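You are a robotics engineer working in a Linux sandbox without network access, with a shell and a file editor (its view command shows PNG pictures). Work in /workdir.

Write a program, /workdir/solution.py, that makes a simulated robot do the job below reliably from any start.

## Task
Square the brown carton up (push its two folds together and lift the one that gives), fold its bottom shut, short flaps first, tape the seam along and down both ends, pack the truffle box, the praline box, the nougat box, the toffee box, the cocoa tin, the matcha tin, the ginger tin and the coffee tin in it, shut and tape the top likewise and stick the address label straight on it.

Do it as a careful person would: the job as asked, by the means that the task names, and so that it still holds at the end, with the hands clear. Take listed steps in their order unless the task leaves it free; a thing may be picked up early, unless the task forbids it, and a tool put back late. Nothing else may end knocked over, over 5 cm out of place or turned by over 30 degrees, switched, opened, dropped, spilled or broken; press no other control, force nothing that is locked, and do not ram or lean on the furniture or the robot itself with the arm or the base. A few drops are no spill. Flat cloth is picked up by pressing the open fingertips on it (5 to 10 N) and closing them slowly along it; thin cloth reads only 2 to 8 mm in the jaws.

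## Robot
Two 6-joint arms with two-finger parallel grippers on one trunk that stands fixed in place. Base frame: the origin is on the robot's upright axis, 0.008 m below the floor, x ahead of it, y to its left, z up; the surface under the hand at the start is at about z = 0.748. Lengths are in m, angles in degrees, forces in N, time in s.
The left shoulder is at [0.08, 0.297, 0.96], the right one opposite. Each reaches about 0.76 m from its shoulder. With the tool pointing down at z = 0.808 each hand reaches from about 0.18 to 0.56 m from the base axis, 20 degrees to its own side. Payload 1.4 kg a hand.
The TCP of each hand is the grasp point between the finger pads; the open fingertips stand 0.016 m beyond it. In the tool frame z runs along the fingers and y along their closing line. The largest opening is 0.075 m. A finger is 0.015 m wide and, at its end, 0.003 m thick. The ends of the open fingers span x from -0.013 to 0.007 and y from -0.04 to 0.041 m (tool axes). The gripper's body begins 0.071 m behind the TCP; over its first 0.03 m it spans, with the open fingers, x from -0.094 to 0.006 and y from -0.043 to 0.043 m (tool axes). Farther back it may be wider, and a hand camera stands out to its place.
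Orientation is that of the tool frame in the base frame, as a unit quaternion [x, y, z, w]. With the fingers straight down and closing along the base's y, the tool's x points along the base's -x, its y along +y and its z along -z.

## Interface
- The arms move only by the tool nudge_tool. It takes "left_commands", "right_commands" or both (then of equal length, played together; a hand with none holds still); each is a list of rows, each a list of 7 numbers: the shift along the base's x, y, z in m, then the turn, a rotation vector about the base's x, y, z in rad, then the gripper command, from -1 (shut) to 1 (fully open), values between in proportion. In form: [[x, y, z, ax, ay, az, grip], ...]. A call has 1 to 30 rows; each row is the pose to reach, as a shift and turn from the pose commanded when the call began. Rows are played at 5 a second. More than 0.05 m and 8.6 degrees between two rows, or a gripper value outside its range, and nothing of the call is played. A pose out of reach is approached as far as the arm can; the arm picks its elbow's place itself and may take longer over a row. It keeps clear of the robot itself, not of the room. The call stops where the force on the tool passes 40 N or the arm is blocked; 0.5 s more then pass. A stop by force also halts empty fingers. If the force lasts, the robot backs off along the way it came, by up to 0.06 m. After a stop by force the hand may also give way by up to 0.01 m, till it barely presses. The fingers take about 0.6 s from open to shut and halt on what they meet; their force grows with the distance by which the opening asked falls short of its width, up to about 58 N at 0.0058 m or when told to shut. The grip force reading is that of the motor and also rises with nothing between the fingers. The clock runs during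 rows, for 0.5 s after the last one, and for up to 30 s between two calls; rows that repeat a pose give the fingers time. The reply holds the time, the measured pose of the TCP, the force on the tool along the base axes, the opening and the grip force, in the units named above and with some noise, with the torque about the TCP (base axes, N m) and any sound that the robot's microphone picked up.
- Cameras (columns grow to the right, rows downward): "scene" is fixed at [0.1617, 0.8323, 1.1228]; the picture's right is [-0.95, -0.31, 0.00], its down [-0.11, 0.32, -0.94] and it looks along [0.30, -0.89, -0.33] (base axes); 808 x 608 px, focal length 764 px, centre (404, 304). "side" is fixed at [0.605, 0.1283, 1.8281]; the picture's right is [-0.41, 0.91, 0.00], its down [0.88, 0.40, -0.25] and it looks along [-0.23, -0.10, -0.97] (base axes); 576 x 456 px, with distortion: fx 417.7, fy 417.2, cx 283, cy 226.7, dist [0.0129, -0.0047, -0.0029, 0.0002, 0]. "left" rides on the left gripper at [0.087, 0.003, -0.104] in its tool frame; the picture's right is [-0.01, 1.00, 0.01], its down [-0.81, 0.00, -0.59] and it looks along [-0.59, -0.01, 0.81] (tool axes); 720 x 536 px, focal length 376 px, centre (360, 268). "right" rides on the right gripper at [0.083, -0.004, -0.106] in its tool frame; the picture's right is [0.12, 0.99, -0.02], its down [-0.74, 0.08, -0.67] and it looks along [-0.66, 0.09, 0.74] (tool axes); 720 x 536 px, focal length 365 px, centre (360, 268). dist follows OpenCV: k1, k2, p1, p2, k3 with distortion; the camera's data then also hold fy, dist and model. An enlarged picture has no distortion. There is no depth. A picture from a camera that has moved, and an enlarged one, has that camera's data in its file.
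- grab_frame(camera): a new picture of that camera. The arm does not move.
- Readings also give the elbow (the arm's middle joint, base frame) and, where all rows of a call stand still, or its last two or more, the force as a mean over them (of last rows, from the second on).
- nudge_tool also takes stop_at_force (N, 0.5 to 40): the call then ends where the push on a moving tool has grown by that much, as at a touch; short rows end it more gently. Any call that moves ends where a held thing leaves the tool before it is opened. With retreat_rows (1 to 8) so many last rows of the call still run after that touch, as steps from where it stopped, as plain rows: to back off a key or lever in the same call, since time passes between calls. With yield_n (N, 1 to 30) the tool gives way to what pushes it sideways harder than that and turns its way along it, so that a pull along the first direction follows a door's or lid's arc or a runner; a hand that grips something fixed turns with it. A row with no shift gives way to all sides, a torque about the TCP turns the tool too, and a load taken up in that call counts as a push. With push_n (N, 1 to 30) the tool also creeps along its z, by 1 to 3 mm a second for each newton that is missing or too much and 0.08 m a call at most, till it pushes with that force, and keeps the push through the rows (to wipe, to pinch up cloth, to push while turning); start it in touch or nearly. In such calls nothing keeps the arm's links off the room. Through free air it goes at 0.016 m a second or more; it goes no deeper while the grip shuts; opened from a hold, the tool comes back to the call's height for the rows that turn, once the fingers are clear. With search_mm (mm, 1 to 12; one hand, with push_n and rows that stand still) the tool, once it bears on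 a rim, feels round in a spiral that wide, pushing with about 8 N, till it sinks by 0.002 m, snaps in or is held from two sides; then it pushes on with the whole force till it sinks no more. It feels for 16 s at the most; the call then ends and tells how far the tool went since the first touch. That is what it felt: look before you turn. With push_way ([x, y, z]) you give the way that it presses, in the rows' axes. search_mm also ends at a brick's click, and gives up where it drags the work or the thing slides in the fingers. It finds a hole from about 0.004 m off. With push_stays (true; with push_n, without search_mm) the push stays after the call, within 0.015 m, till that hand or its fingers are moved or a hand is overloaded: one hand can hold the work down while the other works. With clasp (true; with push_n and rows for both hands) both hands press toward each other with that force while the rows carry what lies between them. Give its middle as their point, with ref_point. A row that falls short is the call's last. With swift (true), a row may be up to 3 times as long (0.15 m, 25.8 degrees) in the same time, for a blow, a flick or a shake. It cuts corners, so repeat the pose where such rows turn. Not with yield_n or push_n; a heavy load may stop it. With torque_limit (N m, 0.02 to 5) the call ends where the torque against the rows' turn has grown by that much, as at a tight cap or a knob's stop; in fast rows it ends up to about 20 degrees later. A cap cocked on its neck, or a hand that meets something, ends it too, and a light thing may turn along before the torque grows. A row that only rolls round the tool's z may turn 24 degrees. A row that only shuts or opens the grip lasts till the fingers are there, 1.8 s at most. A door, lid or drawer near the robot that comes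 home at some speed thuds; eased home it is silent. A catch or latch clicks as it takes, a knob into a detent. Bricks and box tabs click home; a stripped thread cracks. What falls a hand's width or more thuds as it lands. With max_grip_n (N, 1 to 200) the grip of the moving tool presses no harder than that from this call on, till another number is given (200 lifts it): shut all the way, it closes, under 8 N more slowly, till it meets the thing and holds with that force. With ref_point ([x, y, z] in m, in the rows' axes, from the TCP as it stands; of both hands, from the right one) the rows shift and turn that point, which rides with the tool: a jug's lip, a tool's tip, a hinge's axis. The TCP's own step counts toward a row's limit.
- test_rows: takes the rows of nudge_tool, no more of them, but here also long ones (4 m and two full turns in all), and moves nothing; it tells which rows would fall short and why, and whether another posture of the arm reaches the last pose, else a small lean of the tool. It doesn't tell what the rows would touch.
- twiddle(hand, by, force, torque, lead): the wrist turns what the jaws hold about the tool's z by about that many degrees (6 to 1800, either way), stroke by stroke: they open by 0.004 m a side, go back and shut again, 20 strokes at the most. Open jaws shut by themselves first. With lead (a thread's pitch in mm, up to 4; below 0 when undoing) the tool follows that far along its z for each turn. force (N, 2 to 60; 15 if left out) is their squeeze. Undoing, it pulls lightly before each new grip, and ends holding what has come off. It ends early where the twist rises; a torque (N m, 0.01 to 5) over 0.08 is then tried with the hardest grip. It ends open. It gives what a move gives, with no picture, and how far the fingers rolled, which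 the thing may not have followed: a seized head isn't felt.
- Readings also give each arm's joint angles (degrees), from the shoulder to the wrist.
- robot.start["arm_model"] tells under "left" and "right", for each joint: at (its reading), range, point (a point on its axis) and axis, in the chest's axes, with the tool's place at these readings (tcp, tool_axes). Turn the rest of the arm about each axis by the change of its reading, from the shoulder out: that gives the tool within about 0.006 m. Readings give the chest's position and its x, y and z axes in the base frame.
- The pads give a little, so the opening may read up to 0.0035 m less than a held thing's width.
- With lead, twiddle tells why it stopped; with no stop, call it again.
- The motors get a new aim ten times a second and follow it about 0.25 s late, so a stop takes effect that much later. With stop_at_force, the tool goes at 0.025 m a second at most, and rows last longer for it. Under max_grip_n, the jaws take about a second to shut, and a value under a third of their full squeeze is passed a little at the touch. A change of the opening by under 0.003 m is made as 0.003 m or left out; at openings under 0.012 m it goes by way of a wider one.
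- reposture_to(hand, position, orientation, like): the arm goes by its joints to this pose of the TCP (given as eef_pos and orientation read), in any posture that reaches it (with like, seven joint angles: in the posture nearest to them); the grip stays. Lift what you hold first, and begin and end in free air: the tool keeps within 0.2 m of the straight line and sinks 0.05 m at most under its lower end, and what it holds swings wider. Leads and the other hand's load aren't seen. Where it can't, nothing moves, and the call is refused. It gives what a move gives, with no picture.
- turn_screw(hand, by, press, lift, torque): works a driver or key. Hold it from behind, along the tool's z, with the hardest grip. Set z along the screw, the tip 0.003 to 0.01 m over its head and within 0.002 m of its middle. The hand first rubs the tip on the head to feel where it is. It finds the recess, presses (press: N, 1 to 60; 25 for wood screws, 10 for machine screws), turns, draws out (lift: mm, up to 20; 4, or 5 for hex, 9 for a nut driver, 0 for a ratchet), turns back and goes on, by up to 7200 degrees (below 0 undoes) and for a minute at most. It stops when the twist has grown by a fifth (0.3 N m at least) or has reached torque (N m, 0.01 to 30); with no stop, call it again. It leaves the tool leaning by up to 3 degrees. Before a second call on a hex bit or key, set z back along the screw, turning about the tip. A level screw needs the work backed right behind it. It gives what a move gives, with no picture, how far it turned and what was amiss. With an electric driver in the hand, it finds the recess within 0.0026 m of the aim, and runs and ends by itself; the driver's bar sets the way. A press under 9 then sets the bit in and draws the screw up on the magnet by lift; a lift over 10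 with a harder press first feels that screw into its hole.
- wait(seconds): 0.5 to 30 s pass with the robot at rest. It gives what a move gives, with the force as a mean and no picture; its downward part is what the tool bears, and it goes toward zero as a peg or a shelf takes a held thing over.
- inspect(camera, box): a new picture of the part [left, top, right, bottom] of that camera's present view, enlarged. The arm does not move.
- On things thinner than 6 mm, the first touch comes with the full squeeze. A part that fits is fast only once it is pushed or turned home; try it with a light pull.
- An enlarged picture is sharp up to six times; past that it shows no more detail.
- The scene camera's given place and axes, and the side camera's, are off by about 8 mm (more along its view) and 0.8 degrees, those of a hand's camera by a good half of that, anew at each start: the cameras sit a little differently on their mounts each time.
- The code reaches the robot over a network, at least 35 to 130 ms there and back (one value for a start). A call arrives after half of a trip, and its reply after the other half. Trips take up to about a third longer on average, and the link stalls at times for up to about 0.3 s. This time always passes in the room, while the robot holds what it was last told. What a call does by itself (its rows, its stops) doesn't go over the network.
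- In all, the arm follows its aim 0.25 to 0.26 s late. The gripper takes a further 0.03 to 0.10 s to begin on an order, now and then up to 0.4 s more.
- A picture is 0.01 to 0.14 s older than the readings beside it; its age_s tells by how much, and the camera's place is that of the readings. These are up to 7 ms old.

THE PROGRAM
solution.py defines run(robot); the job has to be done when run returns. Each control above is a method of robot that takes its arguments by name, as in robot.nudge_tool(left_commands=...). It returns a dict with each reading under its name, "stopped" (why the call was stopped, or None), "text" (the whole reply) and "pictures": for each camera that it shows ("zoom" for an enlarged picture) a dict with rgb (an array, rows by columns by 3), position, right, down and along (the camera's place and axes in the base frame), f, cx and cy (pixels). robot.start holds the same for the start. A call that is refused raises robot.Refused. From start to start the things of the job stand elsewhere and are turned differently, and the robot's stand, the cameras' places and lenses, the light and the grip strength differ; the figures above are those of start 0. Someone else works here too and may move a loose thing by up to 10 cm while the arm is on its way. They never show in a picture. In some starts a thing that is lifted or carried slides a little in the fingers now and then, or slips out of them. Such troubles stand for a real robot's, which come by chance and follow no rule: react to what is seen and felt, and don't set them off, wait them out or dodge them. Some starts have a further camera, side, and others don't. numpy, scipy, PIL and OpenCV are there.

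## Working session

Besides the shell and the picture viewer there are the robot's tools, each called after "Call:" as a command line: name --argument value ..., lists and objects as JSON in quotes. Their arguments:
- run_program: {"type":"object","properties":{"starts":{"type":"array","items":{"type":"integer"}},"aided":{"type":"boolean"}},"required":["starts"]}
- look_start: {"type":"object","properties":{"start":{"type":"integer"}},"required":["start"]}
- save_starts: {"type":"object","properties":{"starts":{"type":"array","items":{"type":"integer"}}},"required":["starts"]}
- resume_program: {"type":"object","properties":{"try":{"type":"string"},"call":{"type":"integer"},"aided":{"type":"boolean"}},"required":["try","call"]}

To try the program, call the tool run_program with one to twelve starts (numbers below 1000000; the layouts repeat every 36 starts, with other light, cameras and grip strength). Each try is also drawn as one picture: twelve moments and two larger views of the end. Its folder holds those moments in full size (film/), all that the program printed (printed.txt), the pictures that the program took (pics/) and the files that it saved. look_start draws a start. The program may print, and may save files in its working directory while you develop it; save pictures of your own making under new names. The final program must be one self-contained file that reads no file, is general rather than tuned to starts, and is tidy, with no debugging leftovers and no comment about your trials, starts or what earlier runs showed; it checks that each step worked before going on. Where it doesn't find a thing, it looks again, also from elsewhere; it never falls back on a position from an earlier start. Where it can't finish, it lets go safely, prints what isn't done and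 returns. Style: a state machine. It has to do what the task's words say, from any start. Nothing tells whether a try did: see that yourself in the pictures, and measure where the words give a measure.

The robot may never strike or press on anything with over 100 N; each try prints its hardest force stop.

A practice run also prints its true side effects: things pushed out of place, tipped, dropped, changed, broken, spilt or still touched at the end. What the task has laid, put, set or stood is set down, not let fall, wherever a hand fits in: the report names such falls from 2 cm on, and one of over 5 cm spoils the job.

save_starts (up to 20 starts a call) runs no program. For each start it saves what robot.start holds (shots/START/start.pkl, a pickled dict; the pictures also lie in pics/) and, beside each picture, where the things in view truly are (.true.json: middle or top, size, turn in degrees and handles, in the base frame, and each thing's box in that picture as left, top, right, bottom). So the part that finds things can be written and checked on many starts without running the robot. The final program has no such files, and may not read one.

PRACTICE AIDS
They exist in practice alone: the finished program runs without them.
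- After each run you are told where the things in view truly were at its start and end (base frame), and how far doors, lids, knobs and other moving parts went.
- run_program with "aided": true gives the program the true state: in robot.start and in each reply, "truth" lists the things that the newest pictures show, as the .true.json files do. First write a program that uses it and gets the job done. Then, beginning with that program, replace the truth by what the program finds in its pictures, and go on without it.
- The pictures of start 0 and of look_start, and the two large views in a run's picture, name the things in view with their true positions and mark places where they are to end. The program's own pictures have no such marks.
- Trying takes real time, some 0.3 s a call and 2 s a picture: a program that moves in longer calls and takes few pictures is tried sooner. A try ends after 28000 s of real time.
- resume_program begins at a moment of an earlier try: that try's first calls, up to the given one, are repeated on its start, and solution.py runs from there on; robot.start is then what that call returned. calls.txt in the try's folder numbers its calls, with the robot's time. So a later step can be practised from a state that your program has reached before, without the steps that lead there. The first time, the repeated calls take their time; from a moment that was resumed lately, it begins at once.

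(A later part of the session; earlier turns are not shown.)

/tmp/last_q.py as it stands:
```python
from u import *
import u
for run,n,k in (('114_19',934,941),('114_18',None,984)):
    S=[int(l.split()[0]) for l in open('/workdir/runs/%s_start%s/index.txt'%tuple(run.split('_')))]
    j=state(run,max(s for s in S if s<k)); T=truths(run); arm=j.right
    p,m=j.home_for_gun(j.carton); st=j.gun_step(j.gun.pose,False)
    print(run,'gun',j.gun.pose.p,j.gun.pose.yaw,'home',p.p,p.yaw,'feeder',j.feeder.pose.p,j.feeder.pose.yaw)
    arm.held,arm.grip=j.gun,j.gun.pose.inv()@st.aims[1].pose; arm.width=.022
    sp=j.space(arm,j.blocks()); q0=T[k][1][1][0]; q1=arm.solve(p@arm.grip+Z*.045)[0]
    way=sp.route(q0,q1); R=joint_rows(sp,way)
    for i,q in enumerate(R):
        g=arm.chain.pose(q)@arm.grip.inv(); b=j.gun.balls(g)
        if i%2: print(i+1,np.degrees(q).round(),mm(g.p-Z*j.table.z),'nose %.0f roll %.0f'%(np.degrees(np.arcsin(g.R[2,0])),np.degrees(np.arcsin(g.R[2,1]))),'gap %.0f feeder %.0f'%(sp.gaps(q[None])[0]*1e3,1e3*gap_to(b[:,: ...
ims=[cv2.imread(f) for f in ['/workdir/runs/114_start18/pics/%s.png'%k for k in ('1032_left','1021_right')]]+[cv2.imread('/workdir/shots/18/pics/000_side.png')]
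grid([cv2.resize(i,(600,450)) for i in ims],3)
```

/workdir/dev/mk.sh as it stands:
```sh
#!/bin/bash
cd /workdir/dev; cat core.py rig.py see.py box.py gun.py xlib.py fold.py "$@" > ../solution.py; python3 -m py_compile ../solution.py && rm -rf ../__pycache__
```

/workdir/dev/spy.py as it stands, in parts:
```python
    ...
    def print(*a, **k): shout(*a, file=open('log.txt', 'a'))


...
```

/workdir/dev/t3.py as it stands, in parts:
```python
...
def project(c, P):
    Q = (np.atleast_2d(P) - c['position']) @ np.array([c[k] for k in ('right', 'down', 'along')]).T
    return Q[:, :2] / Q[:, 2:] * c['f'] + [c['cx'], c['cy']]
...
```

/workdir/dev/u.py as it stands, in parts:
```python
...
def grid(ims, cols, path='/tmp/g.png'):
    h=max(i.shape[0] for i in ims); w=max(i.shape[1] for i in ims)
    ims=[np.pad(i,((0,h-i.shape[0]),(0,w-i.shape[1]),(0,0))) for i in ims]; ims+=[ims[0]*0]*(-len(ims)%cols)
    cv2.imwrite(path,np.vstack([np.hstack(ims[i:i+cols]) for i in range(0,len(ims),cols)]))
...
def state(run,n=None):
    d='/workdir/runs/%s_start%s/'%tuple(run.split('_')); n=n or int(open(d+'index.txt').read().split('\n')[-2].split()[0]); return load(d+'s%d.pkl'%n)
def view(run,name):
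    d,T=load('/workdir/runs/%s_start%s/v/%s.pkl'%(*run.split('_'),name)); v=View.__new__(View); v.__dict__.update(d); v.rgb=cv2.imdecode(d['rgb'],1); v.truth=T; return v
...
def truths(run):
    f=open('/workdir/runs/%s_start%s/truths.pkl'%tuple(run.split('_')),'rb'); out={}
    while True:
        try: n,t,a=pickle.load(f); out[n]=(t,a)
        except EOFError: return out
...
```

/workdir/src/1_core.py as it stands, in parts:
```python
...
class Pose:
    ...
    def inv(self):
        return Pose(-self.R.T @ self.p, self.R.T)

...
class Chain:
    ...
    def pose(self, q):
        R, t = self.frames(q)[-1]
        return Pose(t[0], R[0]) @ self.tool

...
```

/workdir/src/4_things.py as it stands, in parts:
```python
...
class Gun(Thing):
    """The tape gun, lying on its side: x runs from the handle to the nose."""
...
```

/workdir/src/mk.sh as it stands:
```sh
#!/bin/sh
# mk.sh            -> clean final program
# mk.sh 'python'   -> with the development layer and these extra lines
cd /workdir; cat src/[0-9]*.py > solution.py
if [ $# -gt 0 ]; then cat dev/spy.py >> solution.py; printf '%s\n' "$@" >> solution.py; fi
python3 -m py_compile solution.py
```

View /tmp/g.png

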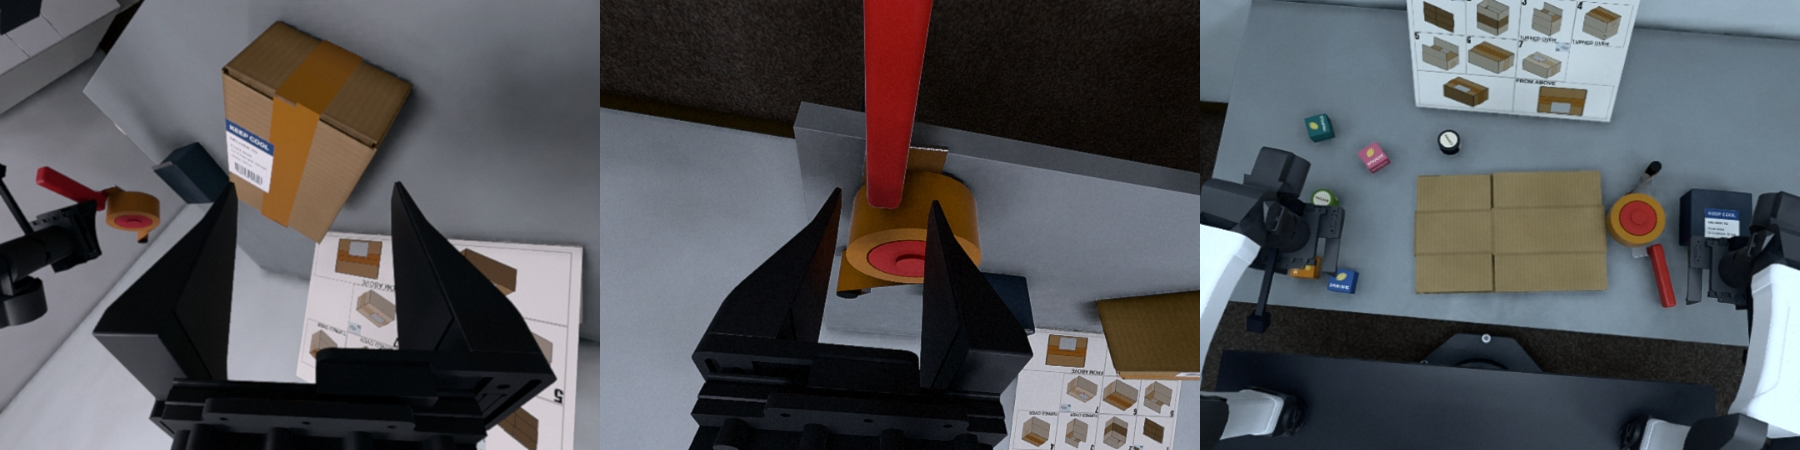

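```bash
cd /workdir; ls runs/114_start18/v | grep "^99\|^100" | tr '\n' ' '; sed -n 1,200p dev/spy.py | cut -c1-210
```

```text
1002r.pkl 100l.pkl 991l.pkl 992s.pkl 

# ================================================================ development layer
import glob, io, os, pickle, time, traceback
np.set_printoptions(precision=3, suppress=True, linewidth=170)


def dumps(x):
    class P(pickle.Pickler):
        def persistent_id(s, o):
            if isinstance(o, type) and globals().get(o.__name__) is o and o.__name__ != 'Counter':
                return o.__name__
            if isinstance(o, np.ndarray) and o.dtype == np.uint8 and o.ndim == 3 and o.size > 1e6:
                return cv2.imencode('.jpg', o, [cv2.IMWRITE_JPEG_QUALITY, 97])[1].tobytes()
            if isinstance(o, Colour):
                return next((k for k in ('BROWN', 'RED', 'AMBER', 'NAVY', 'DARK', 'WHITE', 'CREAM') if globals()[k] is o), None)
    f = io.BytesIO(); P(f, 4).dump(x); return f.getvalue()


def load(path):
    class U(pickle.Unpickler):
        def persistent_load(s, k): return cv2.imdecode(np.frombuffer(k, np.uint8), 1) if isinstance(k, bytes) else globals()[k]
    return U(open(path, 'rb')).load()


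shout = print
if '__file__' not in globals() or 'dev' not in __file__:
    def print(*a, **k): shout(*a, file=open('log.txt', 'a'))


def mm(v): return '(' + ','.join('%.0f' % (k * 1e3) for k in v) + ')'


Thing.upset = False


class Spy(Job):
    LOUD, doubts, unknown = (), 0, []

    def __init__(s, robot):
        s.n, s.truth, s.G, s.t, s.cpu = 0, {}, Pose(), 0, time.process_time()
        s.note(robot.start)
        super().__init__(robot)

    def note(s, r):
        s.t = r.get('time', s.t)
        s.truth.update({t['name']: dict(t, n=s.n) for t in r.get('truth') or []})

    def call(s, name, **k):
        s.n += 1
        r = super().call(name, **k); s.note(r)
        if name == 'nudge_tool':
            s.extra += [l for l in r['text'].split('\n') if not (l.startswith(('left_', 'right_', 'chest', 'time', 'stops so far')) or 'joints allow' in l)]
            open('truths.pkl', 'ab').write(pickle.dumps((s.n, s.truth, [(a.q, a.width, a.force, a.nominal.solve(Pose(a.command.p + k[a.name + '_commands'][-1][:3], Rotation.from_rotvec(k[a.name + '_commands'][-
        return r

    def play(s, rows, **k):
        s.extra = []
        stopped = super().play(rows, **k)
        who = [f.name for f in traceback.extract_stack()[:-1] if f.name not in ('play', 'go', 'call', 'follow', 'move', 'approach')][-2:]
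        line = '#%d %.0fs %s ' % (s.n, s.t, '.'.join(who)) + ' '.join(
            '%s%s e%s F%s w%.0f' % (a.name[0], mm(a.pose @ a.aim.at - Z * (s.table.z if s.table else 0)), mm(-a.lag()), mm(a.force / 1e3), a.width * 1e3)
            for a in rows) + ' | ' + s.carton_truth() + (' !! %s %s' % (stopped or '', s.extra) if s.extra or stopped else '')
        open('trace.txt', 'a').write(line + '\n')
        if stopped or any('rip' not in e for e in s.extra): print('  !!', s.n, '.'.join(who), stopped, [e[:90] for e in s.extra])
        return stopped

    def true_carton(s):
        T, c = s.truth, s.carton
        if c is None or 'brown carton back wall' not in T: return None
        middle = s.G @ ((vec(*T['brown carton']['centre']) + T['brown carton back wall']['centre']) / 2)
        flaps = [t for k, t in T.items() if k.endswith('flap')]
        yaw = c.pose.yaw + wrap(T['brown carton']['yaw'] + s.G.yaw - c.pose.yaw, 180)
        c = c.placed(vec(*middle[:2], s.table.z), yaw, c.lying)
        near = {k: min(flaps, key=lambda t: norm(s.G @ vec(*t['pivot']) - c.hinge(k)[0].p)) for k in c.folds}
        return middle, yaw, T['brown carton']['tilt'], T['brown carton left wall']['now'], {k: t['now'] for k, t in near.items()}, near

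    def carton_truth(s):
        try:
            middle, yaw, tilt, corner, folds, _ = s.true_carton()
            return 'T%s y%.0f t%.0f c%.0f f%s' % (mm(middle - Z * s.table.z), yaw, tilt, corner, '/'.join('%.0f' % f for f in folds.values())) + '?' * (s.n - min(s.truth[k]['n'] for k in ('brown carton', 'brown
        except Exception:
            return ''

    def look(s, arm=None):
        view = super().look(arm); view.name = '%d%s' % (s.n, arm.name[0] if arm else 's')
        d = dict(view.__dict__, rgb=cv2.imencode('.png', view.rgb, [cv2.IMWRITE_PNG_COMPRESSION, 1])[1], arm=arm and arm.name)
        os.makedirs('v', exist_ok=True); open('v/%s.pkl' % view.name, 'wb').write(dumps((d, s.truth)))
        return view

    def calibrate(s):
        views = super().calibrate()
        t = s.truth.get('brown carton')
        if t:
            s.G = flat(s.carton.foot, s.carton.pose.yaw) @ flat((vec(*t['centre']) + s.truth['brown carton back wall']['centre']) / 2 * (1, 1, 0) + Z * t['foot_top_z'][0], t['yaw']).inv()
            print('gauge', mm(s.G @ s.carton.foot - s.carton.foot), '%.1f' % s.G.yaw)
        return views

    def true_pose(s, thing):
        t = s.truth.get({'tape gun': 'red tape gun', 'label feeder': 'address label'}.get(thing.name, thing.name))
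        return t and flat(s.G @ vec(*t['centre']), t.get('yaw', 0) + s.G.yaw + 90 * (thing is s.feeder))

    def compare(s, thing, limit=0):
        t = s.true_pose(thing)
        if t and thing.pose:
            d, a = (thing.pose.p - t.p)[:2], 0 if isinstance(thing, Tin) else wrap(thing.pose.yaw - t.yaw, 90 if isinstance(thing, Box) else 360)
            if norm(d) > limit or abs(a) > limit * 1e3: print('  #%d %s off %s %.0f' % (s.n, thing.name, mm(d), a))

    def find(s, thing, views, allowed=True):
        r = super().find(thing, views, allowed)
        if allowed is True: s.compare(thing, .008) if r else print('  not found', thing.name)
        return r

    def review_goods(s):
        was = [g.pose for g in s.goods]; r = super().review_goods()
        for g, p in zip(s.goods, was):
            if g.pose is not p: print('  #%d MOVED %s by %s' % (s.n, g.name, mm(g.pose.p - p.p))); s.compare(g)
        return r

    def confirm(s, thing, arm):
        try: return super().confirm(thing, arm)
        finally: s.compare(thing, .004)

    def fit_carton(s, views, guess, *a, **k):
        r = super().fit_carton(views, guess, *a, **k)
        open('fits.pkl', 'ab').write(dumps(([v.name for v in views], guess, s.table.z, s.G, s.truth, s.state)))
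        s.fitted = max(getattr(s, 'fitted', (0, 0, 0)), (s.n, *r[:2]), key=lambda k: k[:2])
        return r

    def seen(s, tag):
        _, share, c = s.fitted
        print('  #%d %s %.2f %s y%.0f %s c%.0f f%s | %s' % (s.n, tag, share, mm(c.middle - Z * s.table.z), c.pose.yaw, 'LY' if c.lying else 'UP', c.corner,
                                                          '/'.join('%.0f' % f for f in c.folds.values()), s.carton_truth()))

    def see_carton(s, *others):
        try: return super().see_carton(*others)
        finally: s.seen('see')

    def confirm_carton(s, *a, **k):
        try: return super().confirm_carton(*a, **k)
        except Trouble:
            s.seen('CONF'); raise

    def see_roller(s):
        r = super().see_roller(); print('  #%d slip' % s.n, mm(s.right.grip @ r - Gun.ROLLER)); return r

    def bare_spots(s):
        r = super().bare_spots(); print('  #%d bare %d facing %.2f' % (s.n, r, unit(s.right.pose @ s.mounts[s.right].p - s.carton.hinge('right')[0].p) @ s.carton.pose.R[:, 0])); return r

    def course(s):
        print('  places', [mm(p.foot[:2]) + '%.0f' % p.pose.yaw for p in s.places]); return super().course()

    def step(s):
        was = s.state
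        super().step(); s.keep()
        print('= %s -> %s #%d %.0fs cpu%.0f' % (was, s.state, s.n, s.t, time.process_time() - s.cpu), flush=True)
        if UNTIL(s): s.state = None

    def keep(s):
        robot, s.robot = s.robot, None
        open('s%d.pkl' % s.n, 'wb').write(dumps(s)); s.robot = robot
        open('index.txt', 'a').write('%d %.2f %.4f %.4f\n' % (s.n, s.t, *s.left.read_pose.p[:2]))


def resumed(robot):
    """RESUME = folder pattern, e.g. '105_start4[46]'. Takes the last state saved before the resumed call."""
    r, found = robot.start, []
    for d in glob.glob('/workdir/runs/' + RESUME):
        calls = [(abs(float(l.split()[1]) - r['time']), int(l.split()[0])) for l in open(d + '/calls.txt') if l[0].isdigit()]
        dt, call = min(calls, key=lambda k: (round(k[0], 2), -k[1]))
        n = max((k for k in (int(l.split()[0]) for l in open(d + '/index.txt')) if k <= call), default=None)
        if n and dt < 25:
            job = load(d + '/s%d.pkl' % n)
            found.append((norm(np.array(job.left.model['tcp']) - r['arm_model']['left']['tcp']) + norm(np.array(job.right.model['tcp']) - r['arm_model']['right']['tcp']) + dt * 1e-3 if 'arm_model' in r else dt,
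    _, d, n, job = min(found, key=lambda k: k[0])
    job.robot, job.cpu = robot, time.process_time(); job.note(r); job.heard = []
    for a in job.arms:
        was = a.read_pose; a.read(r)
        if norm(was.p - a.read_pose.p) > .003: a.restart(); a.adrift = True
    shout('resumed', d[14:], n)
    return job


def run(robot):
    job = resumed(robot) if robot.start['time'] > 1 else Spy(robot)
    HOOK(job)
    try: job.run()
    except Exception as e:
        print(traceback.format_exc()); shout('CRASH', repr(e))
    shout('done', job.done, dict(job.failures), job.n)


def HOOK(job): pass
def UNTIL(job): return False
RESUME = 0
```

```bash
cd /workdir; dev/q <<'E'
from u import *
j=state('114_18',989); arm=j.right; T=truths('114_18')
ims=[]
for nm in ('990l','990s'):
    try: v=view('114_18',nm)
    except Exception as e: print(e); continue
    g=arm.chain.pose(T[990][1][1][0])@arm.grip.inv()
    P=np.vstack([np.insert(Gun.HANDLE,2,z,1) for z in (.0125,.043)]+[np.insert(Gun.ROLL,2,.052,1),[Gun.ROLLER]])
    px=v.project(g@P); c=px.mean(0); s=4
    im=cv2.resize(cv2.getRectSubPix(np.ascontiguousarray(v.rgb[:,:,::-1]),(220,180),tuple(map(float,c))),None,fx=s,fy=s,interpolation=cv2.INTER_CUBIC)
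    for p in (px-c+(110,90))*s: cv2.circle(im,tuple(p.astype(int).tolist()),3,(0,255,0),-1)
    ims.append(im)
grid(ims,2)
E
```

```text
[Errno 2] No such file or directory: '/workdir/runs/114_start18/v/990l.pkl'
[Errno 2] No such file or directory: '/workdir/runs/114_start18/v/990s.pkl'Traceback (most recent call last):
  File "/tmp/last_q.py", line 13, in <module>
    grid(ims,2)
    ~~~~^^^^^^^
  File "/workdir/dev/u.py", line 19, in grid
    h=max(i.shape[0] for i in ims); w=max(i.shape[1] for i in ims)
ValueError: max() iterable argument is empty
```

View /tmp/g.png

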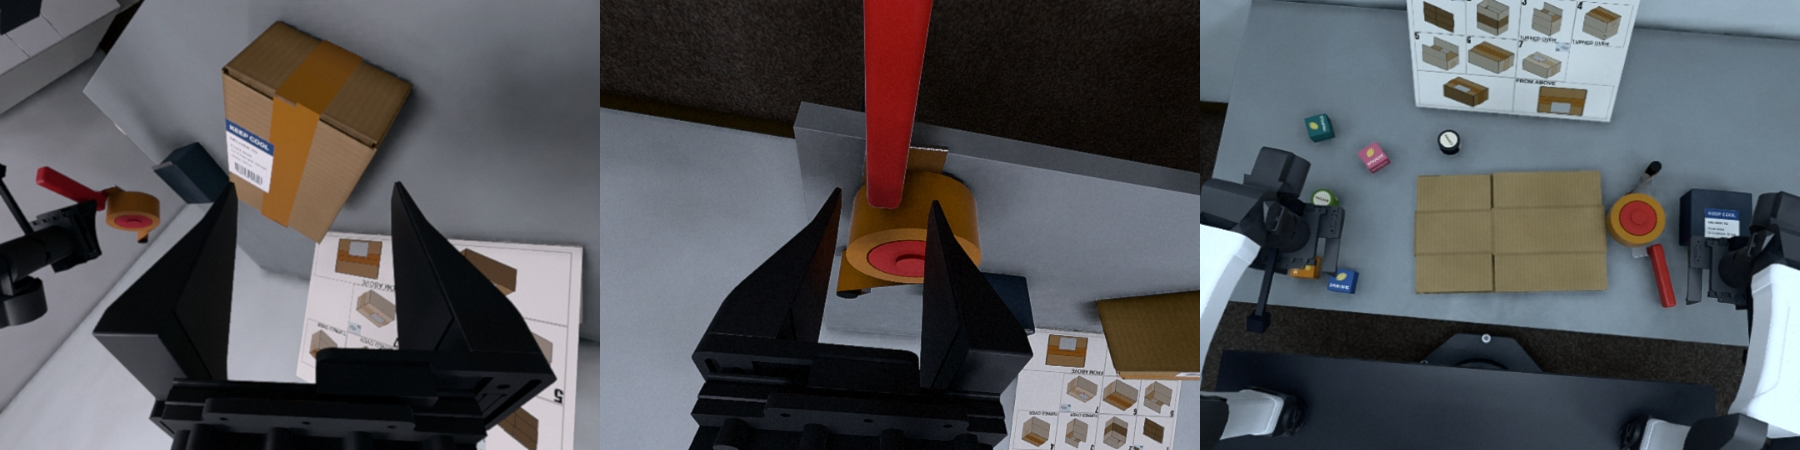

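```bash
cd /workdir; sed -e "s/('990l','990s')/('991l',)/; s/s=4/s=3/; s/grid(ims,2)/grid(ims,1)/" /tmp/last_q.py > /tmp/q2.py; dev/q < /tmp/q2.py; grep -h "slip" runs/114_start1[89]/log.txt | tr '\n' ' '
```

```text
  #243 slip (1,0,5)   #247 slip (2,0,5) pack: the ginger tin slipped from the jaws   #854 slip (1,0,5)   #858 slip (1,0,8)   #288 slip (-1,-0,7)   #292 slip (-1,0,15)   #801 slip (1,0,1)   #805 slip (0,-0,-3) 
```

View /tmp/g.png

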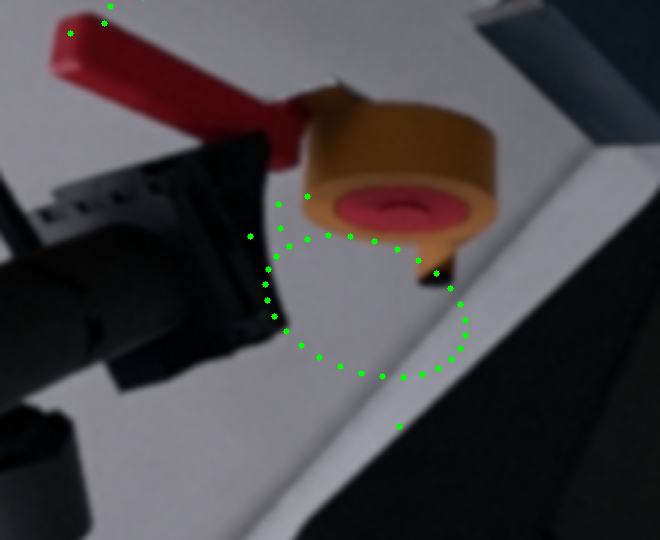

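```bash
cd /workdir; src/mk.sh "def UNTIL(job): return sum(job.failures.values())>9 or max(job.failures.values(),default=0)>3 or job.n>1900"
```

```text
(no output)
```

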